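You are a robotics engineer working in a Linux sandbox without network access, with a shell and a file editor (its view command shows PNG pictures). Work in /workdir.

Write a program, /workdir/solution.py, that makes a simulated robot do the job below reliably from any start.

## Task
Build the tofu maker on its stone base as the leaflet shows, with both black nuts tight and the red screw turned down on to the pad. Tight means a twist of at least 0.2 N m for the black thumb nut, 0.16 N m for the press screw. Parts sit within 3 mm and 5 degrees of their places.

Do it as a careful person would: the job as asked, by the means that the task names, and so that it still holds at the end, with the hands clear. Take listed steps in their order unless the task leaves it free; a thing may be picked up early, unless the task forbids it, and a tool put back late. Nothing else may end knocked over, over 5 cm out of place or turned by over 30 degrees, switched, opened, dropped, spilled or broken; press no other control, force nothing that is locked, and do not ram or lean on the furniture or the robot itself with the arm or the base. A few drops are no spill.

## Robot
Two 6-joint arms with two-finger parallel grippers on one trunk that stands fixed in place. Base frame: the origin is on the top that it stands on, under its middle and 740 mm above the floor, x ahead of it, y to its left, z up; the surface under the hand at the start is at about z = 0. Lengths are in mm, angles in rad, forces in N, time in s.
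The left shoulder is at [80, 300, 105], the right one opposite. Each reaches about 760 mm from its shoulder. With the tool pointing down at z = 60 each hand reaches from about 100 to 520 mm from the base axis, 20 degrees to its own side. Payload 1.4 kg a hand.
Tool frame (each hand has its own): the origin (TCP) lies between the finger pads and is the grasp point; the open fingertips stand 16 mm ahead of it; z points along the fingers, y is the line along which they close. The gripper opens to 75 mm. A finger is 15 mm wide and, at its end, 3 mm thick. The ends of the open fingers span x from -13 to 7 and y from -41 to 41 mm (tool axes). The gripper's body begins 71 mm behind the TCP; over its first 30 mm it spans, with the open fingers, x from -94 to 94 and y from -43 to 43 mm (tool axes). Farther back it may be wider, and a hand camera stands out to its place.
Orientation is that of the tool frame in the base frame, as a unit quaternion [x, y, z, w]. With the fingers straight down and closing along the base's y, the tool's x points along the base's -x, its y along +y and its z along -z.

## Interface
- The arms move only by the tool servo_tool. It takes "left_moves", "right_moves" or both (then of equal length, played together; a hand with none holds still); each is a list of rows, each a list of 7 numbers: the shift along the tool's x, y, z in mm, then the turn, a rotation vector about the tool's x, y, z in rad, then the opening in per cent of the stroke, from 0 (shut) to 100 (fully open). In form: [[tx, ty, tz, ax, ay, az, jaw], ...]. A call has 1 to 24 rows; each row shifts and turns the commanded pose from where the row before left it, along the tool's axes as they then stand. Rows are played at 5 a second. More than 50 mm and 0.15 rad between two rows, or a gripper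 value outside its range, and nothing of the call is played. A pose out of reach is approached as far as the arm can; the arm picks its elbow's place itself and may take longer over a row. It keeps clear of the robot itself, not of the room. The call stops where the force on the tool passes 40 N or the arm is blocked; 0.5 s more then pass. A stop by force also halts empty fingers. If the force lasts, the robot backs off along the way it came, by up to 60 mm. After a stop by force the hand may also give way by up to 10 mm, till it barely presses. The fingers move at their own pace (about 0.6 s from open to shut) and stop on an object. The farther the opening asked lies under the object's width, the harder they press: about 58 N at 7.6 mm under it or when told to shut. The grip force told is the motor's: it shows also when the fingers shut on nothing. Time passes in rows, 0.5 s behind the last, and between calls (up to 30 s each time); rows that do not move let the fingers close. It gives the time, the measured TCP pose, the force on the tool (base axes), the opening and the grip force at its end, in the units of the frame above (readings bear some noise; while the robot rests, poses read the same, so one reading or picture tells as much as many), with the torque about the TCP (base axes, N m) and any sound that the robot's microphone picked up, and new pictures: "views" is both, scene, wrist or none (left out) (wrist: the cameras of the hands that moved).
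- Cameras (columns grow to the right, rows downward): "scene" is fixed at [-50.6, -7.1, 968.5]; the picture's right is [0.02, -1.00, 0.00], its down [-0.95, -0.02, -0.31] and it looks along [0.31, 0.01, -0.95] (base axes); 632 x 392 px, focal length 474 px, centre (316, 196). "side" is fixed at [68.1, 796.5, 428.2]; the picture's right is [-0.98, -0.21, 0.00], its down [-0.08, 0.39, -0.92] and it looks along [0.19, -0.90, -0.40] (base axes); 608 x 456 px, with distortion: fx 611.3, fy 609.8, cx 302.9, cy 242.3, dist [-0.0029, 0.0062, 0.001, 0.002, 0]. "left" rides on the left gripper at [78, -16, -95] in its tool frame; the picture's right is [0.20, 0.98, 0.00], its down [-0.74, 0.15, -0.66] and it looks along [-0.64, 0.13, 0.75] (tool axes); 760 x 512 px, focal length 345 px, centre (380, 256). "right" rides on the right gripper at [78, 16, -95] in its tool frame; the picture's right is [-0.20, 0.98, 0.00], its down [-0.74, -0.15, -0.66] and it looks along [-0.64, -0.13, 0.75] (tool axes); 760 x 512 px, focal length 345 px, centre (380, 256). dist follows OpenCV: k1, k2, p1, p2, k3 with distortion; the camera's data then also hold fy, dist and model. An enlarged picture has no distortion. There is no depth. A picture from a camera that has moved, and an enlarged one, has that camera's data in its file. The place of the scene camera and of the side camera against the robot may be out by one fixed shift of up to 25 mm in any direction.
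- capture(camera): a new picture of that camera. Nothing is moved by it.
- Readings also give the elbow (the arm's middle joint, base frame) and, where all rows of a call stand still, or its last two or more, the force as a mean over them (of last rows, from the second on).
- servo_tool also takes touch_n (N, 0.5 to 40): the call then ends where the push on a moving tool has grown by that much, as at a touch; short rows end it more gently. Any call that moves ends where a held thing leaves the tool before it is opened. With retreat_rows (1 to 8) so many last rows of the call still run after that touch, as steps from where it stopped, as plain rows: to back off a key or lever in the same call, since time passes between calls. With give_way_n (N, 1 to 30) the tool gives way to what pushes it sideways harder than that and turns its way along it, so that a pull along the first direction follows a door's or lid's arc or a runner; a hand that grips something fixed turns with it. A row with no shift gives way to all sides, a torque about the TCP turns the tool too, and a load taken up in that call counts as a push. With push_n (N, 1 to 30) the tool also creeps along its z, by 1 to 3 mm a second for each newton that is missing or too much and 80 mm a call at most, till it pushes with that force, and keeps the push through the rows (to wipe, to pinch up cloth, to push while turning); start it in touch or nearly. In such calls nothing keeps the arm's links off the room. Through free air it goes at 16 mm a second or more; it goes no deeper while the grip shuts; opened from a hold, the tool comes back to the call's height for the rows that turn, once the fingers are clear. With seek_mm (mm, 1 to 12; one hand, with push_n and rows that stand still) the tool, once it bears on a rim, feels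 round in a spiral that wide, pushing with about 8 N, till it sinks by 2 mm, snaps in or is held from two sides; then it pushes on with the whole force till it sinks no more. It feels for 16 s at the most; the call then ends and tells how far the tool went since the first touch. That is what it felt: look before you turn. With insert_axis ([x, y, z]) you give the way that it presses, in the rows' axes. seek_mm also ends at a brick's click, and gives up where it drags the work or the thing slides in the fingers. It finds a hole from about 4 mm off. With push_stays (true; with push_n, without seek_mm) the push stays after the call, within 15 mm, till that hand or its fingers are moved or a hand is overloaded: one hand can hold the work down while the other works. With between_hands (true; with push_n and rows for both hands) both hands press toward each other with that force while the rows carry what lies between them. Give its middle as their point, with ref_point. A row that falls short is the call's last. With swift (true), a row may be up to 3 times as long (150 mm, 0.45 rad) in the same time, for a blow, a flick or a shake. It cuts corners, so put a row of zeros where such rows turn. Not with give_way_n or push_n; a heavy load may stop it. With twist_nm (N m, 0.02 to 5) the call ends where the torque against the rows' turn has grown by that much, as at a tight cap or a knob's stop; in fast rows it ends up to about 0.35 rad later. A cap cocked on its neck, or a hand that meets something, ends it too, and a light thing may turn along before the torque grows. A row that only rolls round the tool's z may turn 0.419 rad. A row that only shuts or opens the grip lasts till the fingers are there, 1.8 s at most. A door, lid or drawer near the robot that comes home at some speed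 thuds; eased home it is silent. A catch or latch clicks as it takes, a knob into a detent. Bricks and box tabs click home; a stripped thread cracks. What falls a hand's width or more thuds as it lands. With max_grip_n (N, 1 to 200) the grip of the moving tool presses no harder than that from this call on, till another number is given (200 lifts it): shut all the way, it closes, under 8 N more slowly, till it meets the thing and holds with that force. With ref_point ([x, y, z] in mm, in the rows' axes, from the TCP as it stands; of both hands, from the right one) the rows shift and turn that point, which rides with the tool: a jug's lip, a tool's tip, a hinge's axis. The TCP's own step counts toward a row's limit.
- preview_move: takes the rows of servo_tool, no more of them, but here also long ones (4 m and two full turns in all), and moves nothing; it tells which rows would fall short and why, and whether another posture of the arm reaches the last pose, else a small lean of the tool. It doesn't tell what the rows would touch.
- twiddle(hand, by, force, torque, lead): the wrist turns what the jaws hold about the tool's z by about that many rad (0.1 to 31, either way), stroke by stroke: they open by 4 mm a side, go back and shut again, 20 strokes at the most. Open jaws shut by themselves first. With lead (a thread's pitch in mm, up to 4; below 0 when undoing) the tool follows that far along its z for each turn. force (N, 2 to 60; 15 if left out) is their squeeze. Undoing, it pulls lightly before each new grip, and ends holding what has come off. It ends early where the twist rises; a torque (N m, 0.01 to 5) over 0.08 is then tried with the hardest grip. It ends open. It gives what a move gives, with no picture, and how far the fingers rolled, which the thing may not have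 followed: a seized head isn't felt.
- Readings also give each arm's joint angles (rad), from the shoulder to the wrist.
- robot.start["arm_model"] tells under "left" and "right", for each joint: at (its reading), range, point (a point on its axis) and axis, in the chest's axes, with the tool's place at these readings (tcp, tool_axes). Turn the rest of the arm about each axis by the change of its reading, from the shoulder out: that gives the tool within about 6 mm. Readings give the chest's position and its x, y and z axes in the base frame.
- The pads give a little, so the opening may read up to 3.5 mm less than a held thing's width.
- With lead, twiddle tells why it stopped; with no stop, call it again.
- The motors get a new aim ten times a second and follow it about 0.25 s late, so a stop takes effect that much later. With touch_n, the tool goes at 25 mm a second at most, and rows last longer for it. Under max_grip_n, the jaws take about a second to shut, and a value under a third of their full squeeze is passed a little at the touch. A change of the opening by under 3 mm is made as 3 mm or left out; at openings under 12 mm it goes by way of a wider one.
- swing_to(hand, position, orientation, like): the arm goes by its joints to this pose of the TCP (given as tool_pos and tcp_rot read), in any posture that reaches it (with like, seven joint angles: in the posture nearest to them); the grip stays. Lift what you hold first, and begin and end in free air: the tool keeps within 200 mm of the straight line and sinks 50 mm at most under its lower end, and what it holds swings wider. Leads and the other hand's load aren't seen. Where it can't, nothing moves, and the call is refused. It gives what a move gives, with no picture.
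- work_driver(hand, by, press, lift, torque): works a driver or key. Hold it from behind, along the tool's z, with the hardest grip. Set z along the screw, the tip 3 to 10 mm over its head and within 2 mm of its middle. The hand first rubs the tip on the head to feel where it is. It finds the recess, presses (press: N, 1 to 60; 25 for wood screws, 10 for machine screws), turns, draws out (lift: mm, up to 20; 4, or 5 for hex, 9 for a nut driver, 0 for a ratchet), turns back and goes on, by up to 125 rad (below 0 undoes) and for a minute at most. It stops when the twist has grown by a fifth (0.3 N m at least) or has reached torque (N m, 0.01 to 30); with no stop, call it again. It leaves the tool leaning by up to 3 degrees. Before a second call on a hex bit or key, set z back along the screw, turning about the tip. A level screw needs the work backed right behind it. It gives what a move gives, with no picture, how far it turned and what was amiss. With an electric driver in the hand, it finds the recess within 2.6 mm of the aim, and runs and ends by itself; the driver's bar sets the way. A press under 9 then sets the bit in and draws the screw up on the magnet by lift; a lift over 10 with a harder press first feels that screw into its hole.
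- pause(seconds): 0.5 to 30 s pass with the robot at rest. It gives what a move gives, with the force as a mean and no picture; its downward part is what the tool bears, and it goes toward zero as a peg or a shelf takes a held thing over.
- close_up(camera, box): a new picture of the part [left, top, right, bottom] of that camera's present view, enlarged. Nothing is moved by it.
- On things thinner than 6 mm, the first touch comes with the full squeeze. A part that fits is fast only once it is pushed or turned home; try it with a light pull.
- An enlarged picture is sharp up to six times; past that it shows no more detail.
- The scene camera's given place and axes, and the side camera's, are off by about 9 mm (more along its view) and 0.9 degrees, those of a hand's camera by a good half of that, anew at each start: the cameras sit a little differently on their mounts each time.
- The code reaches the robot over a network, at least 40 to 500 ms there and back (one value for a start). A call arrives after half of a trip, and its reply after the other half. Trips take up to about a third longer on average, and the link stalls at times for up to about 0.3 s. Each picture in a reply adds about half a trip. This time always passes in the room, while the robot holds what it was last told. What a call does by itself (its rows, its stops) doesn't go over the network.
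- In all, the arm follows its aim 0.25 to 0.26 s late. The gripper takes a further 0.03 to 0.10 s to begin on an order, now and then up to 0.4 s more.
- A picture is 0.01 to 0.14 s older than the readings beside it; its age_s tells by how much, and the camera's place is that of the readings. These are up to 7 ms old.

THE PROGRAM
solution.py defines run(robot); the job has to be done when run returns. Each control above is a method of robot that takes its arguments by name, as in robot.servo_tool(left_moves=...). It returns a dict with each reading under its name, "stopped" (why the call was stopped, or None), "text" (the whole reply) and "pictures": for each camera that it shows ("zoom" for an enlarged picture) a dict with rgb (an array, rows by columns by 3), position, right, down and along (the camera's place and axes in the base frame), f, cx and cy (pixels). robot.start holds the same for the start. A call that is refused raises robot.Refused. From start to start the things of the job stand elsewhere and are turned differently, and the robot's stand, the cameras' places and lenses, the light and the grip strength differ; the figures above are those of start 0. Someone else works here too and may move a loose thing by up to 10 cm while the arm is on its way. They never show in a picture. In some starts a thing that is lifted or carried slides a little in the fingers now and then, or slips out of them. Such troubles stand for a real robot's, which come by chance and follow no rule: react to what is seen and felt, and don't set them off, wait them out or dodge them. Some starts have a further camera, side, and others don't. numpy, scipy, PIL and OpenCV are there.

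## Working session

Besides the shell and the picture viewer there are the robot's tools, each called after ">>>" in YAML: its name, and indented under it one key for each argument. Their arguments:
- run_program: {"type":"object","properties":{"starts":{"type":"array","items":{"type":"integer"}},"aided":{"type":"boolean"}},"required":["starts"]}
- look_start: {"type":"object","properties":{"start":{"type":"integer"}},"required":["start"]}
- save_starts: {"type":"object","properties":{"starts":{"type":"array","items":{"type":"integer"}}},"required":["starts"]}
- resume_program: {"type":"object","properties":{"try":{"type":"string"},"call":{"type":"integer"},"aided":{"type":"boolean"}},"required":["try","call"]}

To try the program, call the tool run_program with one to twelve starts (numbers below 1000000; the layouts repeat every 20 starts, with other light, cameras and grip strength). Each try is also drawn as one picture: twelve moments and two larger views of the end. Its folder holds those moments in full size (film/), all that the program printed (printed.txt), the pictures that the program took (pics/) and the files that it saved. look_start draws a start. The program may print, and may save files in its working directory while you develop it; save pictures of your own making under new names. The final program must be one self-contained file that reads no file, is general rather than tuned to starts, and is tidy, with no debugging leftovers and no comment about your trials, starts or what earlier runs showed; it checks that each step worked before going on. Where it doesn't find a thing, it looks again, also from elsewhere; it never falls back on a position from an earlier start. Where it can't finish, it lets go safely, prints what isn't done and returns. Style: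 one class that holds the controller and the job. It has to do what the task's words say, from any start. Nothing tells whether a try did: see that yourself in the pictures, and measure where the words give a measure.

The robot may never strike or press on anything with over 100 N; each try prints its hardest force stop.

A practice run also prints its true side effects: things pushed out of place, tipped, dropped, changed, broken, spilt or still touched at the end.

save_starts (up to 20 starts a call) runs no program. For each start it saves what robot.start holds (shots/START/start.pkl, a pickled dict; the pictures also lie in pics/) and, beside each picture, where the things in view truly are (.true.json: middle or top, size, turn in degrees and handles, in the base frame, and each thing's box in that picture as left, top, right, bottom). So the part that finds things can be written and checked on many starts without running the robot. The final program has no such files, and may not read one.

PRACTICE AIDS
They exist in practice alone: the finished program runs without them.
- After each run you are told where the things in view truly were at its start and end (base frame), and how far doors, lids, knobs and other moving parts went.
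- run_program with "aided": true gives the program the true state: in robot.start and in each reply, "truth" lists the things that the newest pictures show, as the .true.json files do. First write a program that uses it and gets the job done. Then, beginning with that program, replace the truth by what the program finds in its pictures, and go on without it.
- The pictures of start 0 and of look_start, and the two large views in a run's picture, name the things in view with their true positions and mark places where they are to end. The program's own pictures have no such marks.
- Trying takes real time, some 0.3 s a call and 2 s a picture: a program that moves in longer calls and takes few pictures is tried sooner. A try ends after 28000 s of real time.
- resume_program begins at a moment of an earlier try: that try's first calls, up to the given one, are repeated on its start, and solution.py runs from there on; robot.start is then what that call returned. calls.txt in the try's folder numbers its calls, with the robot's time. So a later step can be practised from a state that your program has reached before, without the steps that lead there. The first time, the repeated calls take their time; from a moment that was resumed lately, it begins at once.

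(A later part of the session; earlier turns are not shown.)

View /workdir/runs/042_start202/pics/000_scene.png

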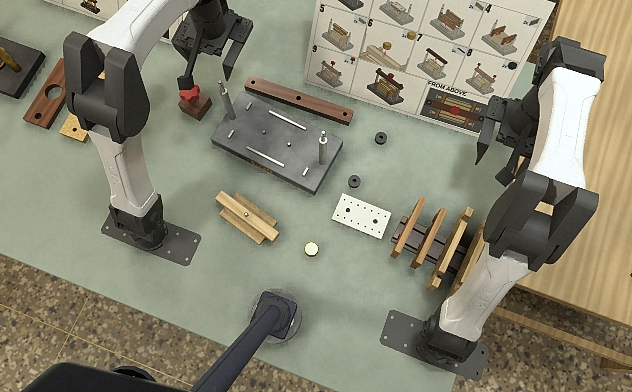

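```bash
cd /workdir; cat src/f_find.py; ls runs/042_start17/h* runs/042_start12/h*; grep -n "TROUBLE\|DROP\|FOUND\|FOLLOW\|LEAD" runs/042_start17/log.txt | cut -c1-160 | head -40
```

```text
# ---------------------------------------------------------------- finding things in a picture
# A picture is redrawn from straight above at the height of a part's top, where that top has one known outline.

CELL_MM = 1.5


def rays_to(view, pixels, height):
    """Where the rays through pixels meet a level."""
    camera = world(view.frame)
    rays = np.c_[(pixels - view.centre) / view.f, np.ones(len(pixels))] @ camera[:3, :3].T
    return camera[:3, 3] + rays * ((height - camera[2, 3]) / rays[:, 2:])


def from_above(view, height, low, high):
    """The picture on a grid at one level, rows along x, and the cells that it shows sharply enough."""
    x, y = np.meshgrid(*(np.arange(low[k], high[k], CELL_MM) for k in (0, 1)), indexing="ij")
    camera = world(view.frame)
    points = apply(inverse(camera), np.dstack([x, y, np.full_like(x, height)]))
    pixel = project(view, points)
    grain = points[..., 2] / view.f * np.linalg.norm(points, axis=2) / max(camera[2, 3] - height, 1)
    shown = (points[..., 2] > 30) & (pixel > 1).all(2) & (pixel < view.size - 2).all(2) & (grain < 4)
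    image = sample(view.smooth, pixel)
    fine = np.clip(2 * (1 - grain / CELL_MM) - 0.6, 0, 1)[..., None]
    if fine[shown].any():
        image += fine * (sample(cv2.GaussianBlur(view.smooth, (0, 0), 1.2), pixel) - image)
    return image.astype(np.float32), shown


def tints(image):
    """Colours as logarithms: red against green, blue against green, and green."""
    red, green, blue = np.moveaxis(np.log(image + 8.0), -1, 0)
    return np.stack([red - green, blue - green, green], -1)


def table_tint(view):
    """The commonest colour among the plain spots of the table's level."""
    image, shown = from_above(view, 0, (40, -340), (480, 440))
    tint = tints(image)
    plain = tint[shown & (np.abs(tint - cv2.blur(tint, (15, 15))).max(2) < 0.04) & (tint[..., 2] > 4)][::7]
    if len(plain) < 100:
        return None
    guesses = plain[::len(plain) // 50]
    near = np.abs(plain[None, :, :2] - guesses[:, None, :2]).max(2) < 0.04
    return np.median(plain[near[near.sum(1).argmax()]], axis=0)


def looks(level, length, width, period, *colours):
    """A part's top: its height and size, the turn that it looks the same after, and its colours. Each colour is a
    range of tints, as they differ from the table's."""
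    return SimpleNamespace(level=level, size=np.array([length, width]), period=period * DEG, colours=np.array(colours))


LIGHT_WOOD = ((0.08, 0.24), (-0.27, -0.10), (-0.3, 0.4))
GLARE = ((-0.05, 0.10), (-0.45, 0.20), (0.2, 0.7))
BARE = looks(0, 0, 0, 0, ((-0.03, 0.03), (-0.03, 0.03), (-0.7, 0.3)))
TOPS = {"base": looks(32, 250, 130, 180, ((0.02, 0.08), (0.06, 0.12), (-0.5, 0.0))),
        "beam": looks(20, 246, 30, 180, ((0.24, 0.44), (-0.22, -0.02), (-0.9, -0.2))),
        "board": looks(32, 148, 22, 180, LIGHT_WOOD),
        "plate": looks(12, 108, 60, 180, ((-0.04, 0.09), (0.01, 0.2), (0.1, 0.7))),
        "long wall": looks(60, 170, 12, 180, LIGHT_WOOD),
        "short wall": looks(60, 120, 12, 180, ((0.24, 0.34), (-0.33, -0.18), (-0.5, 0.2))),
        "screw": looks(70, 36, 36, 60, ((0.45, 1.3), (-0.15, 0.12), (-1.3, 0.1))),
        "pad": looks(16, 22, 22, 0, ((0.1, 0.34), (-0.7, -0.4), (-0.8, 0.4)), GLARE),
        "nut": looks(16, 22, 22, 0, ((0.0, 0.12), (0.0, 0.12), (-1.3, -0.25)))}


def likeness(tint, colours):
    """How much each tint is like one of some colours, from 0 to 1."""
    low, high = np.moveaxis(np.array(colours), -1, 0)
    excess = np.maximum(np.maximum(low - tint[..., None, :], tint[..., None, :] - high), 0) / (0.035, 0.035, 0.1)
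    return np.exp(-0.5 * dot(excess, excess)).max(-1)


def edge_layers(image):
    """For each of eight directions, how clear an edge with that normal lies near each cell."""
    gx, gy = (cv2.Scharr(image, cv2.CV_32F, *way, scale=1 / 32) for way in ((0, 1), (1, 0)))
    channel = np.argmax(gx ** 2 + gy ** 2, axis=2)[..., None]
    gx, gy = (np.take_along_axis(slope, channel, 2)[..., 0] / (image.mean(2) + 40) for slope in (gx, gy))
    strength, angle = 1 - 1 / (1 + (gx ** 2 + gy ** 2) / 0.04 ** 2), np.arctan2(gy, gx)
    layers = [strength * np.maximum(np.cos(2 * angle - k * np.pi / 4), 0) ** 4 for k in range(8)]
    layers = [cv2.blur(cv2.dilate(layer.astype(np.float32), np.ones((3, 3))), (2, 2)) for layer in layers]
    return np.array([layer - 0.6 * cv2.blur(layer, (21, 21)) for layer in layers])


def top_marks(kind):
    """Points on a top's outline with their normals' angles and weights, points inside it, and points round it."""
    shape, top = SHAPES[kind], TOPS[kind]
    on_top = (np.abs(shape.point[:, 2] - top.level) < 0.1) & (np.abs(shape.tangent[:, 2]) < 0.1) & (shape.length > 2)
    points, angles = shape.point[on_top, :2], np.arctan2(shape.tangent[on_top, 0], -shape.tangent[on_top, 1])
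    bins = np.round(angles / (np.pi / 4)).astype(int) % 4
    weights = np.bincount(bins)[bins] ** -0.7
    chosen = np.searchsorted(np.cumsum(weights), (np.arange(48) + 0.5) / 48 * weights.sum())
    inside = np.array([(x, y) for x in np.linspace(-0.42, 0.42, 8) for y in (-0.2, 0.2)]) * top.size
    ring = np.c_[np.cos(np.arange(16) * np.pi / 8), np.sin(np.arange(16) * np.pi / 8)]
    return points[chosen], angles[chosen], inside, ring / np.abs(ring).max(1, keepdims=True) * (top.size / 2 + 12)


def top_guesses(view, table, kind, foot, low, high):
    """The places within a region where a picture looks like a part that stands at the height foot, best first."""
    top = TOPS[kind]
    rim = int(np.hypot(*(top.size / 2 + 14)) / CELL_MM) + 2
    origin = np.asarray(low) - rim * CELL_MM
    image, shown = from_above(view, foot + top.level, origin, np.asarray(high) + rim * CELL_MM)
    tint = tints(image) - table
    alike, bare = (likeness(tint, look.colours).astype(np.float32) * shown for look in (top, BARE))
    window = int(max(top.size[1], 24) * 0.8 / CELL_MM)
    fill = cv2.blur(alike, (window, window))[rim:-rim:2, rim:-rim:2]
    cells = np.argwhere(fill > 0.2)
    cells = cells[np.argsort(-fill[fill > 0.2])[:int(3e5 / top.size[0] ** 0.8)]] * 2 + rim
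    if not len(cells):
        return []
    stride = np.array([shown.shape[1], 1])
    layers, flat = edge_layers(image) * shown, (cells @ stride)[:, None]
    points, angles, inside, around = top_marks(kind)
    yaws = np.arange(0, top.period + 1e-6, 7 / top.size[0] + 0.03 * (top.size[0] < 50))
    scores = []
    for yaw in yaws:
        at_edge, at_inside, at_around = (np.round(marks @ turn(Z * yaw)[:2, :2].T / CELL_MM).astype(int) @ stride
                                         for marks in (points, inside, around))
        at_edge += np.round((angles + yaw) / (np.pi / 8)).astype(int) % 8 * shown.size
        scores.append(layers.take(flat + at_edge).mean(1) + 0.5 * alike.take(flat + at_inside).mean(1)
                      + 0.3 * (bare - 0.5 * alike).take(flat + at_around).mean(1))
    best, score = yaws[np.argmax(scores, axis=0)], np.max(scores, axis=0)
    guesses = []
    while len(guesses) < 40 and score.max() > 0.5:
        k = score.argmax()
        guesses.append(flat_pose(*(origin + cells[k] * CELL_MM), foot, best[k]))
        score[np.abs(cells - cells[k]).max(1) * CELL_MM < 8] = 0
    return guesses


def top_colour(view, table, place, kind):
    """How much a part's top has its own colour in a picture, and how much of what lies round it is bare table."""
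    shares = []
    for marks, look in zip(top_marks(kind)[2:], (TOPS[kind], BARE)):
        points = apply(place, np.c_[marks, np.full(len(marks), TOPS[kind].level + 1)])
        pixels = pixels_of(view, points)
        shown = (pixels > 0).all(1) & (pixels < view.size - 1).all(1) & ~hidden(points, world(view.frame)[:3, 3], view.hands)
        alike = likeness(tints(sample(view.smooth, pixels[:, None])[:, 0]) - table, look.colours)
        shares.append(alike @ shown / max(shown.sum(), len(marks) / 2))
    return shares


# ---------------------------------------------------------------- finding a part however it lies

SIDES = [turn(axis * angle * DEG) for axis, angle in ((X, 0), (X, 90), (X, -90), (Y, 90), (Y, -90), (X, 180))]

# Each part's colour on all of its faces, in the light or in the shade.
SHADED_WOOD = ((0.12, 0.35), (-0.45, -0.14), (-1.4, 0.4))
COATS = {"base": ((0.02, 0.12), (0.03, 0.12), (-0.7, 0.0)), "beam": ((0.24, 0.46), (-0.24, -0.04), (-1.7, -0.2)),
         "board": SHADED_WOOD, "plate": ((-0.04, 0.15), (-0.03, 0.2), (0.15, 0.7)), "long wall": SHADED_WOOD,
         "short wall": ((0.24, 0.46), (-0.52, -0.18), (-1.7, 0.2)), "screw": ((0.45, 1.3), (-0.18, 0.12), (-1.9, 0.1)),
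         "pad": ((0.1, 0.43), (-1.0, -0.45), (-1.9, 0.4)), "nut": ((0.0, 0.14), (-0.05, 0.12), (-2.4, -0.7))}


def covered(view, parts):
    """Which pixels of a view some (shape, pose) pairs cover."""
    mask = np.zeros(view.rgb.shape[:2], np.uint8)
    for shape, place in parts:
        for skin in shape.skins:
            points = apply(inverse(world(view.frame)) @ place, skin)
            pixels = project(view, points[points[:, 2] > 10]).round().astype(np.int32)
            if len(pixels) > 2:
                cv2.fillConvexPoly(mask, cv2.convexHull(pixels), 1)
    return cv2.dilate(mask, np.ones((5, 5))) > 0


def colour_evidence(view, kind, known):
    """For each pixel, how much its colour speaks for or against a part other than the known (kind, pose) pairs."""
    table = table_tint(view)
    if table is None:
        return np.zeros(view.rgb.shape[:2], np.float32)
    tint = tints(view.smooth) - table
    unclipped = np.where((view.smooth[..., :1] > 243) & (X > 0), np.maximum(tint, COATS[kind][0][0]), tint)
    alike = np.maximum(likeness(unclipped, [COATS[kind]]), 0.45 * likeness(unclipped, TOPS[kind].colours))
    evidence = (1.5 * alike - 0.5).astype(np.float32)
    for other, place in known:
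        mask = covered(view, [(SHAPES[other], place)])
        evidence[mask] = np.maximum(evidence[mask], 0) * (1 - likeness(tint[mask], [COATS[other]]))
    evidence[covered(view, [(part.shape, world(part)) for part in view.hands])] = 0
    evidence[[0, -1]] = evidence[:, [0, -1]] = 0
    return evidence


def unchanged(view, earlier):
    """Which pixels of a fixed camera's view look as they did in an earlier one."""
    change = tints(cv2.blur(view.smooth, (3, 3))) - tints(cv2.blur(earlier.smooth, (3, 3)))
    change = (change - np.median(change[::5, ::5], axis=(0, 1))) / (0.05, 0.06, 0.12)
    return cv2.dilate(cv2.blur(dot(change, change), (3, 3)), np.ones((3, 3))) < 1


def colour_score(views, shape, poses):
    """How much of the views' evidence a shape covers at each of many poses; evidence against it in one view outweighs
    that for it in the others."""
    points = shape.inner @ np.swapaxes(poses[:, :3, :3], 1, 2) + poses[:, None, :3, 3]
    values = np.array([sample(view.evidence, pixels_of(view, points)) for view in views])
    rays = np.array([unit(world(view.frame)[:3, 3] - points.mean(1)) for view in views])
    rays = np.einsum("vni,nij->vnj", rays, poses[:, :3, :3]) / shape.inner.std(0)
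    areas = np.linalg.norm(rays, axis=2) * shape.inner.std(0).min()
    low = points[..., 2].min(1)
    values = np.where(values.min(0) < -0.3, values.min(0), values)
    return (values.mean(2) * areas).mean(0) - np.maximum(low / 1000, -low / 30)


def likely_poses(views, shape, region, draws, count):
    """A few poses, drawn at random within a region and bred on, in which a shape covers the views' evidence."""
    middle, size = shape.ball
    spots = draws.uniform((*region[0], 0), (*region[1], 1), (200000, 3))
    spots[:, 2] = 140 * spots[:, 2] ** 2
    values = np.array([sample(view.evidence, pixels_of(view, spots.reshape(-1, 100, 3))).ravel() for view in views])
    odds = np.maximum(values.mean(0), 0) ** 2 * (values.min(0) > -0.3) + 1e-9
    tilts = draws.normal(size=(6000, 3)) * draws.exponential(0.15, (6000, 1))
    turns = Rotation.from_rotvec(draws.uniform(0, 2 * np.pi, (6000, 1)) * Z) * Rotation.from_rotvec(tilts)
    turns = turns.as_matrix() @ draws.choice(SIDES, 6000)
    spots = draws.choice(spots, 6000, p=odds / odds.sum())
    flock = poses_from(turns, spots - np.einsum("nij,nj->ni", turns, draws.choice(shape.inner, 6000)))
    flock = flock[np.argsort(-colour_score(views, shape, flock))]
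    for kept, jitter in zip((300, 250, 200, 150, 100, 100, 100, 100), np.geomspace(0.25, 0.03, 8)):
        steps = draws.normal(size=(kept, 20, 6)) * jitter * np.linspace(0, 1.5, 20)[:, None]
        steps = steps.reshape(-1, 6) * np.repeat([min(size, 50), 1], 3)
        brood = poses_from(Rotation.from_rotvec(steps[:, 3:]).as_matrix(), middle + steps[:, :3]) @ pose(-middle)
        brood = np.repeat(flock[:kept], 20, axis=0) @ brood
        scores = colour_score(views, shape, brood).reshape(kept, 20)
        flock = brood[scores.argmax(1) + 20 * np.arange(kept)][np.argsort(-scores.max(1))]
    picks = []
    for place in flock:
        if len(picks) < count and not any(same_lie(shape, place, other) for other in picks):
            picks.append(place)
    return picks


def poses_from(turns, places):
    poses = np.tile(np.eye(4), (len(turns), 1, 1))
    poses[:, :3, :3], poses[:, :3, 3] = turns, places
    return poses


def flipped(shape, place):
    return place @ pose(2 * shape.ball[0], SIDES[-1])


def same_lie(shape, a, b):
    """Tells whether a shape lies much the same at two poses; a small one is round."""
    middle, size = shape.ball
    return (np.linalg.norm(apply(a, middle) - apply(b, middle)) < min(0.5 * size, 12) and a[:3, 2] @ b[:3, 2] > 0.93
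            and (size < 50 or abs(a[:3, 0] @ b[:3, 0]) > 0.98))
runs/042_start12/h0183.jpg
runs/042_start12/h0183.pkl
runs/042_start12/h0207.jpg
runs/042_start12/h0207.pkl
runs/042_start12/h0253.jpg
runs/042_start12/h0253.pkl
runs/042_start17/h0230.jpg
runs/042_start17/h0230.pkl
runs/042_start17/h0310.jpg
runs/042_start17/h0310.pkl
runs/042_start17/h0329.pkl
runs/042_start17/h0335.jpg
runs/042_start17/h0335.pkl
runs/042_start17/h0354.pkl
runs/042_start17/h0359.pkl
runs/042_start17/h0363.pkl
runs/042_start17/h0366.pkl
runs/042_start17/h0371.pkl
runs/042_start17/h0380.pkl
runs/042_start17/h0386.pkl
runs/042_start17/h0392.pkl
runs/042_start17/h0398.pkl
runs/042_start17/h0399.pkl
runs/042_start17/h0405.pkl
runs/042_start17/h0409.pkl
runs/042_start17/h0412.pkl
runs/042_start17/h0415.pkl
runs/042_start17/h0422.pkl
runs/042_start17/h0431.pkl
runs/042_start17/h0437.pkl
runs/042_start17/h0443.pkl
runs/042_start17/h0450.pkl
runs/042_start17/h0452.pkl
runs/042_start17/h0461.pkl
runs/042_start17/h0468.pkl
runs/042_start17/h0472.pkl
runs/042_start17/h0475.pkl
runs/042_start17/h0479.pkl
runs/042_start17/h0489.pkl
runs/042_start17/h0495.pkl
runs/042_start17/h0501.pkl
runs/042_start17/h0507.pkl
runs/042_start17/h0509.pkl
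runs/042_start17/h0518.pkl
runs/042_start17/h0524.pkl
runs/042_start17/h0529.pkl
runs/042_start17/h0532.pkl
runs/042_start17/h0538.pkl
runs/042_start17/h0548.pkl
runs/042_start17/h0554.pkl
runs/042_start17/h0560.pkl
runs/042_start17/h0566.pkl
runs/042_start17/h0568.pkl
runs/042_start17/h0576.pkl
runs/042_start17/h0582.pkl
runs/042_start17/h0587.pkl
runs/042_start17/h0590.pkl
runs/042_start17/h0596.pkl
runs/042_start17/h0604.pkl
runs/042_start17/h0610.pkl
runs/042_start17/h0616.pkl
runs/042_start17/h0622.pkl
runs/042_start17/h0623.pkl
448:DROP short wall [337.2  67.3  95.2]
449:TROUBLE 216 .
468:FOLLOW short wall [338.8  66.4  33.4] [ 0.1  1.  -0.2]
488:LEAD 1 [342.   72.9  31. ] [ 0.3 -0.6  0.7] 0.43 17 0.26
512:LEAD 2 [337.3  69.6  44.4] [-0. -0.  1.] 0.46 85 0.27
535:LEAD 3 [336.9  69.6  44.2] [-0. -0.  1.] 0.52 133 0.21
536:FOUND short wall [336.9  69.6  44.2] z axis [-0.0, -0.04, 1.0] 0.52 (1 -1 -0 tilt2)
650:DROP board [339.1 129.3  93.6]
651:TROUBLE 299 .
676:FOLLOW board [341.1 154.3  24. ] [-0.  -0.1  1. ]
696:LEAD 1 [349.8 104.7  33.1] [ 0.8 -0.1 -0.5] 0.60 7 0.37
718:LEAD 2 [357.1 143.5  39.2] [-0.1  0.  -1. ] 0.63 2 0.55
741:LEAD 3 [355.2 143.1  38.6] [-0.1 -0.1 -1. ] 0.67 2 0.41
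742:FOUND board [355.2 143.1  38.6] z axis [-0.1, -0.07, -0.99] 0.67 (14 15 -81)
744:TROUBLE 310 no hand can get at the board
781:FOLLOW board [324.8 131.4  46.7] [ 0.9  0.1 -0.5]
801:LEAD 1 [358.9 125.3  44.2] [-0.2 -0.2 -1. ] 0.49 9 0.52
823:LEAD 2 [326.9 111.7  45.5] [ 0.9  0.1 -0.4] 0.46 58 0.46
846:LEAD 3 [323.5 110.4  52.5] [ 0.9  0.  -0.4] 0.41 73 0.33
847:FOLLOW board [355.2 143.1  10. ] [0. 0. 1.]
867:LEAD 1 [356.4 142.5  46.1] [-0.2  0.1 -1. ] 0.49 19 0.55
889:LEAD 2 [358.9 141.6  39.7] [-0.2  0.1 -1. ] 0.61 18 0.51
912:LEAD 3 [359.5 132.   33.2] [ 0.2  0.  -1. ] 0.81 5 0.38
913:FOUND board [359.5 132.   33.2] z axis [0.19, 0.03, -0.98] 0.81 (23 6 -87)
915:TROUBLE 335 no hand can get at the board
966:FOLLOW plate [ 249.6 -256.5   28.3] [ 0.4 -0.2 -0.9]
985:LEAD 1 [ 275.2 -196.7   32. ] [ 0.8 -0.1  0.5] 0.38 32 0.04
986:FOLLOW plate [338.4 128.7  10. ] [0. 0. 1.]
1007:LEAD 1 [157.9  71.6  12.4] [-0.4  0.   0.9] 0.00 0 0.31
1029:LEAD 2 [156.3  72.8  14.7] [0.2 0.  1. ] 0.05 8 0.25
1051:LEAD 3 [158.2  65.9  18.7] [ 0.3 -0.2  0.9] 0.03 8 0.22
1052:FOLLOW plate [340. 140.  10.] [0. 0. 1.]
1072:LEAD 1 [155.6  69.9  19.8] [-0.5 -0.   0.9] 0.00 0 0.30
1094:LEAD 2 [162.4  73.1   8.1] [-0.1  0.1  1. ] 0.05 8 0.35
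1116:LEAD 3 [182.2 108.8  22.7] [-0.4  0.2  0.9] 0.08 23 0.19
1117:FOLLOW plate [450. 130.  10.] [0. 0. 1.]
1138:LEAD 1 [370.7  56.2  53. ] [ 0.8 -0.6  0.1] 0.39 14 0.01
1139:FOLLOW plate [190. 140.  10.] [0. 0. 1.]
1160:LEAD 1 [155.7  65.9  10.8] [-0.  -0.1  1. ] 0.04 7 0.44
1182:LEAD 2 [154.7  67.6  36.3] [-0.1 -0.5  0.9] 0.07 18 0.23
```

```bash
cd /workdir; cat src/d_fit.py; ls tmp/*.py; grep -n "TROUBLE\|DROP\|FOUND\|FOLLOW\|LEAD" runs/042_start12/log.txt | cut -c1-160 | head -40
```

```text
# ---------------------------------------------------------------- fitting shapes to pictures

def new_frame(local, parent=None, shape=None, margin=0.0):
    """A rigid frame; its shape hides what lies within the margin (mm) round it."""
    return SimpleNamespace(local=local, parent=parent, shape=shape, margin=margin)


def chain(frame):
    return [] if frame is None else chain(frame.parent) + [frame]


def world(frame):
    return frame.local if frame.parent is None else world(frame.parent) @ frame.local


def camera_pose(picture):
    axes = np.c_[picture["right"], picture["down"], picture["along"]]
    return pose(picture["position"], Rotation.from_matrix(axes).as_matrix())


def new_view(picture, frame, hands=()):
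    rgb = np.ascontiguousarray(picture["rgb"])
    f, cx, cy = picture["f"], picture["cx"] - 0.5, picture["cy"] - 0.5
    if "dist" in picture:
        lens = np.array([[f, 0, cx], [0, picture.get("fy", f), cy], [0, 0, 1]])
        rgb = cv2.undistort(rgb, lens, np.array(picture["dist"], float), None,
                            np.array([[f, 0, cx], [0, f, cy], [0, 0, 1]]))
    smooth = cv2.GaussianBlur(rgb.astype(np.float32), (0, 0), 0.6)
    slopes = [cv2.Scharr(smooth, cv2.CV_32F, *way, scale=1 / 32) for way in ((1, 0), (0, 1))]
    return SimpleNamespace(rgb=rgb, smooth=smooth, slopes=slopes, f=f, centre=np.array([cx, cy]),
                           size=np.array(rgb.shape[1::-1]), frame=frame, hands=list(hands))


def frozen(view):
    """The view, with its camera and the hands kept where they are now."""
    frame, *hands = (new_frame(world(part), None, part.shape, part.margin) for part in [view.frame] + view.hands)
    return SimpleNamespace(**dict(vars(view), frame=frame, hands=hands))


def project(view, points):
    """The pixels of points that are given in the camera's frame."""
    return view.centre + view.f * points[..., :2] / np.maximum(points[..., 2:], 1.0)


def pixels_of(view, points):
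    return project(view, apply(inverse(world(view.frame)), points))


def sample(image, pixels):
    flat = pixels.reshape(len(pixels), -1, 2).astype(np.float32)
    values = cv2.remap(image, flat, None, cv2.INTER_LINEAR, borderMode=cv2.BORDER_REPLICATE)
    return values.reshape(pixels.shape[:-1] + image.shape[2:])


def hidden(points, eye, blockers, own=None):
    """Which of the points (world frame) lie behind a solid as seen from the eye."""
    out = np.zeros(len(points), bool)
    for body in blockers:
        back = inverse(world(body))
        start = apply(back, points)
        ray = apply(back, eye) - start
        squared = dot(ray, ray)
        grown = -0.3 if body is own else body.margin - 0.3
        for planes, (centre, size) in zip(body.shape.solids, body.shape.balls):
            nearest = start + ray * np.clip(dot(centre - start, ray) / squared, 0, 1)[:, None] - centre
            near = np.flatnonzero(~out & (dot(nearest, nearest) < (size + 2 * abs(grown)) ** 2))
            if len(near):
                height = start[near] @ planes[:, :3].T + planes[:, 3] - grown
                rate = ray[near] @ planes[:, :3].T
                crossing = -height / np.where(np.abs(rate) < 1e-9, 1e-9, rate)
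                enters = np.where(rate <= -1e-9, crossing, 0).max(1)
                leaves = np.where(rate > -1e-9, crossing, 1).min(1)
                out[near] = np.maximum(enters, 0) < np.minimum(leaves, 1)
    return out


def outline(view, body, blockers):
    """The edge pieces of a body that a view should show, and how they lie in it."""
    s = body.shape
    T, camera = world(body), world(view.frame)
    toward = unit(apply(inverse(T), camera[:3, 3]) - s.point)
    front_a, front_b = dot(s.face_a, toward), dot(s.face_b, toward)
    middle = unit(s.face_a + s.face_b)
    across = unit(cross(s.tangent, toward))
    tube = s.kind == TUBE
    crease = ~tube & (front_a > 0) & (front_b > 0)
    limb = tube | (s.kind == CONVEX) & ((front_a > 0) != (front_b > 0))
    across *= np.where(tube, middle[:, 0], np.where(dot(across, middle) < 0, -1, 1))[:, None]
    inset = np.where(tube, 0, s.radius / (1 + dot(s.face_a, s.face_b)))[:, None] * (s.face_a + s.face_b)
    local = s.point - inset + s.radius[:, None] * np.where(crease[:, None], middle, across)
    to_camera = inverse(camera) @ T
    points = apply(to_camera, local)
    pixel = project(view, points)
    run = project(view, points + s.tangent @ to_camera[:3, :3].T * 0.1) - pixel
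    length = np.linalg.norm(run, axis=1) * 10 * s.length
    keep = np.flatnonzero((crease | limb) & (points[:, 2] > 15) & (length > 0.5)
                          & (pixel > 3).all(1) & (pixel < view.size - 4).all(1))
    surface = np.where(tube[:, None], local, s.point)
    keep = keep[~hidden(apply(T, surface[keep]), camera[:3, 3], blockers + view.hands, body)]
    along = unit(run[keep])
    normal = along[:, ::-1] * [1, -1]
    outward = project(view, points[keep] + across[keep] @ to_camera[:3, :3].T * 0.1) - pixel[keep]
    normal *= np.where(dot(normal, outward) < 0, -1, 1)[:, None]
    blur_mm = np.where(crease, 0.15 + 0.5 * s.radius, 0.12)[keep]
    return SimpleNamespace(view=view, body=body, index=keep, local=local[keep], pixel=pixel[keep], along=along,
                           normal=normal, length=length[keep], limb=limb[keep],
                           sigma=np.hypot(0.3, blur_mm * view.f / points[keep, 2]),
                           weight=(s.weight * np.where(crease, 0.5, 1) * np.minimum(length / 5, 1))[keep])


def find_edges(seen, reach):
    """Adds to each piece the strongest image edges within reach along its normal."""
    steps = np.arange(-reach - 1, reach + 2, dtype=float)
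    sideways = np.array([-0.36, -0.12, 0.12, 0.36]) * np.minimum(seen.length, 14)[:, None]
    spots = (seen.pixel[:, None, None] + steps[:, None, None] * seen.normal[:, None, None]
             + sideways[:, None, :, None] * seen.along[:, None, None])
    gx, gy = (sample(slope, spots).mean(2) for slope in seen.view.slopes)
    level = sample(seen.view.smooth, spots[:, :, 1]).mean(2)
    nx, ny = seen.normal[:, 0, None, None], seen.normal[:, 1, None, None]
    rise, drift = gx * nx + gy * ny, gx * ny - gy * nx
    slope = np.sqrt(dot(rise, rise))
    strength = np.sqrt(np.maximum(slope ** 2 - 3 * dot(drift, drift), 0)) / (level + 40)
    before, here, after = slope[:, :-2], slope[:, 1:-1], slope[:, 2:]
    strength = np.where((here > before) & (here >= after), strength[:, 1:-1], 0)
    offset = steps[1:-1] + np.clip(0.5 * (before - after) / np.minimum(before + after - 2 * here, -1e-6), -0.5, 0.5)
    best = np.argsort(-strength, axis=1)[:, :6]
    strength = np.take_along_axis(strength, best, 1)
    seen.offset = np.take_along_axis(offset, best, 1)
    seen.strength = strength ** 2 / (strength ** 2 + 0.07 ** 2) * (strength > 0.02)


def sensitivity(seen, frames, way=None):
    """How far each piece moves along its normal, or another way (px), for small motions of the frames."""
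    way = seen.normal if way is None else np.broadcast_to(way, seen.normal.shape)
    camera = world(seen.view.frame)
    points = apply(world(seen.body), seen.local)
    local = apply(inverse(camera), points)
    pull = np.c_[way, -dot(way, local[:, :2]) / local[:, 2]] * (seen.view.f / local[:, 2:])
    pull = pull @ camera[:3, :3].T
    rows = np.zeros((len(points), 6 * len(frames)))
    body_chain, camera_chain = ({id(f) for f in chain(end)} for end in (seen.body, seen.view.frame))
    for i, frame in enumerate(frames):
        sign = (id(frame) in body_chain) - (id(frame) in camera_chain)
        if sign:
            T = world(frame)
            rows[:, 6 * i:6 * i + 3] = sign * pull @ T[:3, :3]
            rows[:, 6 * i + 3:6 * i + 6] = sign * cross(points - T[:3, 3], pull) @ T[:3, :3]
    return rows


def look_for(views, bodies, blockers, reach):
    found = [outline(view, body, blockers) for view in views for body in bodies]
    found = [seen for seen in found if len(seen.index)]
    for seen in found:
        find_edges(seen, reach)
    return found


def support(found):
    """How much of the expected edge length lies on image edges: (share, amount)."""
    hits = total = 0.0
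    for seen in found:
        close = np.exp(-0.5 * (seen.offset / (seen.sigma[:, None] + 0.5)) ** 2)
        hits += seen.weight @ (np.sqrt(seen.strength) * close).max(1)
        total += seen.weight.sum()
    return hits / max(total, 1e-6), hits


def fit(views, bodies, blockers, frames, prior, widest=10.0, homes=None):
    """Moves the frames so that the bodies' edges meet the pictures' edges; gives their new covariance."""
    homes = homes or [frame.local for frame in frames]
    hessian = prior_weight = np.linalg.inv(prior)
    play = None
    while play is None or play > 0.3:
        found = [seen for seen in (outline(view, body, blockers) for view in views for body in bodies) if len(seen.index)]
        if not found:
            break
        rows = np.vstack([sensitivity(seen, frames) for seen in found])
        leeway = 1 + 2 * np.sqrt(dot(rows @ prior, rows))
        play = min(widest, np.percentile(leeway, 95)) if play is None else play * (0.7 if play > 3 else 0.5)
        for seen in found:
            find_edges(seen, int(2.5 * play) + 3)
        offset, strength, sigma, weight = (np.concatenate([getattr(seen, key) for seen in found])
                                           for key in ("offset", "strength", "sigma", "weight"))
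        home = np.concatenate([between(frame.local, start) for frame, start in zip(frames, homes)])
        step, leeway = np.zeros(rows.shape[1]), np.minimum(leeway, play)
        for shrink in (1.0, 1.0, 0.85, 0.85, 0.7, 0.6):
            width = np.hypot(sigma + 0.2, leeway * shrink)[:, None]
            odds = strength * np.exp(-0.5 * ((offset - (rows @ step)[:, None]) / width) ** 2)
            total = odds.sum(1) + 1e-9
            trust = 0.15 * weight * total / (total + 0.1) / (sigma ** 2 + (0.25 * leeway) ** 2)
            hessian = rows.T @ (rows * trust[:, None]) + prior_weight
            step = np.linalg.solve(hessian, rows.T @ (trust * dot(odds, offset) / total) + prior_weight @ home)
        for i, frame in enumerate(frames):
            frame.local = nudged(frame.local, step[6 * i:6 * i + 6])
    return np.linalg.inv(hessian)


def edge_distances(view):
    """For each of eight directions, how far each pixel lies from an image edge whose normal has that direction."""
    if not hasattr(view, "distances"):
        gx, gy = view.slopes
        channel = np.argmax(gx ** 2 + gy ** 2, axis=2)[..., None]
        gain = 1000 / (view.smooth.mean(2) + 40)
        gx, gy = (np.take_along_axis(slope, channel, 2)[..., 0] * gain for slope in (gx, gy))
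        edges = cv2.Canny(gx.astype(np.int16), gy.astype(np.int16), 18, 40, L2gradient=True) > 0
        angle = np.arctan2(gy, gx)
        masks = [edges & (np.abs(wrap(angle - k * np.pi / 8, np.pi)) < 0.3) for k in range(8)]
        view.distances = np.array([cv2.distanceTransform((~mask).astype(np.uint8), cv2.DIST_L2, 3) for mask in masks])
    return view.distances


def likely_steps(view, bodies, blockers, frames, prior, draws, count=4):
    """A few motions of the frames, drawn from the prior and bred on, that bring the bodies' edges near image edges."""
    found = [seen for seen in (outline(view, body, blockers) for body in bodies) if len(seen.index)]
    if not found:
        return []
    root = np.linalg.cholesky(prior)
    weight = np.concatenate([seen.weight / np.sqrt(seen.weight.sum()) for seen in found])
    chosen = draws.choice(len(weight), 300, p=weight / weight.sum())
    pixel, normal = (np.vstack([getattr(seen, key) for seen in found])[chosen] for key in ("pixel", "normal"))
    rates = [np.vstack([sensitivity(seen, frames, way) for seen in found])[chosen] @ root for way in np.eye(2)]
    direction = np.round(np.arctan2(normal[:, 1], normal[:, 0]) / (np.pi / 8)).astype(int) % 8
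    flock = draws.normal(size=(4000, len(prior)))
    for width, jitter in ((8, 0.35), (5, 0.2), (3.5, 0.1), (2.5, 0.05), (2, 0)):
        nearness = np.exp(-edge_distances(view) / width)
        nearness -= np.array([cv2.blur(layer, (61, 61)) for layer in nearness])
        u, v = (np.clip(pixel[:, k] + flock @ rates[k].T + 0.5, 0, view.size[k] - 1).astype(int) for k in (0, 1))
        flock = flock[np.argsort(0.0005 * dot(flock, flock) - nearness[direction, v, u].mean(1))[:60]]
        if jitter:
            flock = np.repeat(flock, 40, axis=0) + jitter * draws.normal(size=(2400, len(prior)))
    picks = []
    for draw in flock:
        if len(picks) < count and all(np.hypot(*(rate @ (draw - other) for rate in rates)).mean() > 4 for other in picks):
            picks.append(draw)
    return [root @ draw for draw in picks]
tmp/all.py
tmp/base0.py
tmp/col.py
tmp/det.py
tmp/det2.py
tmp/dev.py
tmp/devjob.py
tmp/dims0.py
tmp/dims1.py
tmp/disc.py
tmp/drop1.py
tmp/drop2.py
tmp/drop3.py
tmp/e1.py
tmp/e2.py
tmp/e3.py
tmp/e40.py
tmp/e41.py
tmp/e42.py
tmp/e43.py
tmp/e44.py
tmp/e45.py
tmp/ed.py
tmp/err0.py
tmp/err1.py
tmp/fing0.py
tmp/fing1.py
tmp/fr0.py
tmp/full.py
tmp/hunt.py
tmp/k1.py
tmp/kin.py
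tmp/knob.py
tmp/lag.py
tmp/lag2.py
tmp/lag3.py
tmp/lag4.py
tmp/lst.py
tmp/mont.py
tmp/p1.py
tmp/p2.py
tmp/pk.py
tmp/plans.py
tmp/prev1.py
tmp/prev2.py
tmp/r2.py
tmp/r3.py
tmp/rec.py
tmp/res.py
tmp/rng.py
tmp/stat.py
tmp/sw.py
tmp/t1.py
tmp/t10.py
tmp/t11.py
tmp/t2.py
tmp/t3.py
tmp/t4.py
tmp/t5.py
tmp/t6.py
tmp/t7.py
tmp/t8.py
tmp/t9.py
tmp/vp.py
tmp/x.py
368:TROUBLE 172 the short wall slipped out of the left hand
394:FOLLOW short wall [204.8   0.2   7.7] [ 0.  -0.1  1. ]
414:LEAD 1 [207.1  -3.9   0.3] [-0.  0.  1.] 0.83 104 0.30
436:LEAD 2 [207.4  -3.9  -0.6] [-0.  0.  1.] 0.74 193 0.35
458:LEAD 3 [207.6  -3.9  -0.3] [-0.  0.  1.] 0.68 271 0.35
460:FOUND short wall [207.6  -3.8  -0.2] z axis [-0.0, 0.0, 1.0] 0.68 (2 0 -0)
483:DROP short wall [341.7 211.2  85.7]
484:TROUBLE 196 .
504:FOLLOW short wall [344.8 174.9  16.9] [0.1 1.  0.3]
523:LEAD 1 [350.  195.6  64.8] [ 0.   0.8 -0.6] 0.52 18 0.14
545:LEAD 2 [347.  216.   18.6] [0.1 1.  0.1] 0.67 29 0.21
569:LEAD 3 [341.9 211.1  92.2] [ 0.  0. -1.] 0.53 126 0.21
570:FOUND short wall [341.9 211.1  92.2] z axis [0.0, 0.01, -1.0] 0.53 (3 0 0)
620:TROUBLE 235 the fingers do not close on the short wall
659:FOLLOW short wall [226.1 -31.1   7.3] [0.8 0.6 0. ]
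679:LEAD 1 [225.4 -30.5   6.7] [0.8 0.6 0. ] 0.75 104 0.83
701:LEAD 2 [226.5 -30.7   5.8] [ 0.8  0.6 -0. ] 0.69 197 0.80
723:LEAD 3 [226.3 -30.5   5.8] [ 0.8  0.6 -0. ] 0.63 279 0.78
724:FOUND short wall [226.3 -30.5   5.8] z axis [0.83, 0.56, -0.0] 0.63 (1 0 -0 tilt90)
961:TROUBLE 396 the short wall does not go in
1596:TROUBLE 798 the short wall does not go in
1907:TROUBLE 989 the short wall does not go in
1950:TROUBLE 1017 no hand can get at the short wall
```

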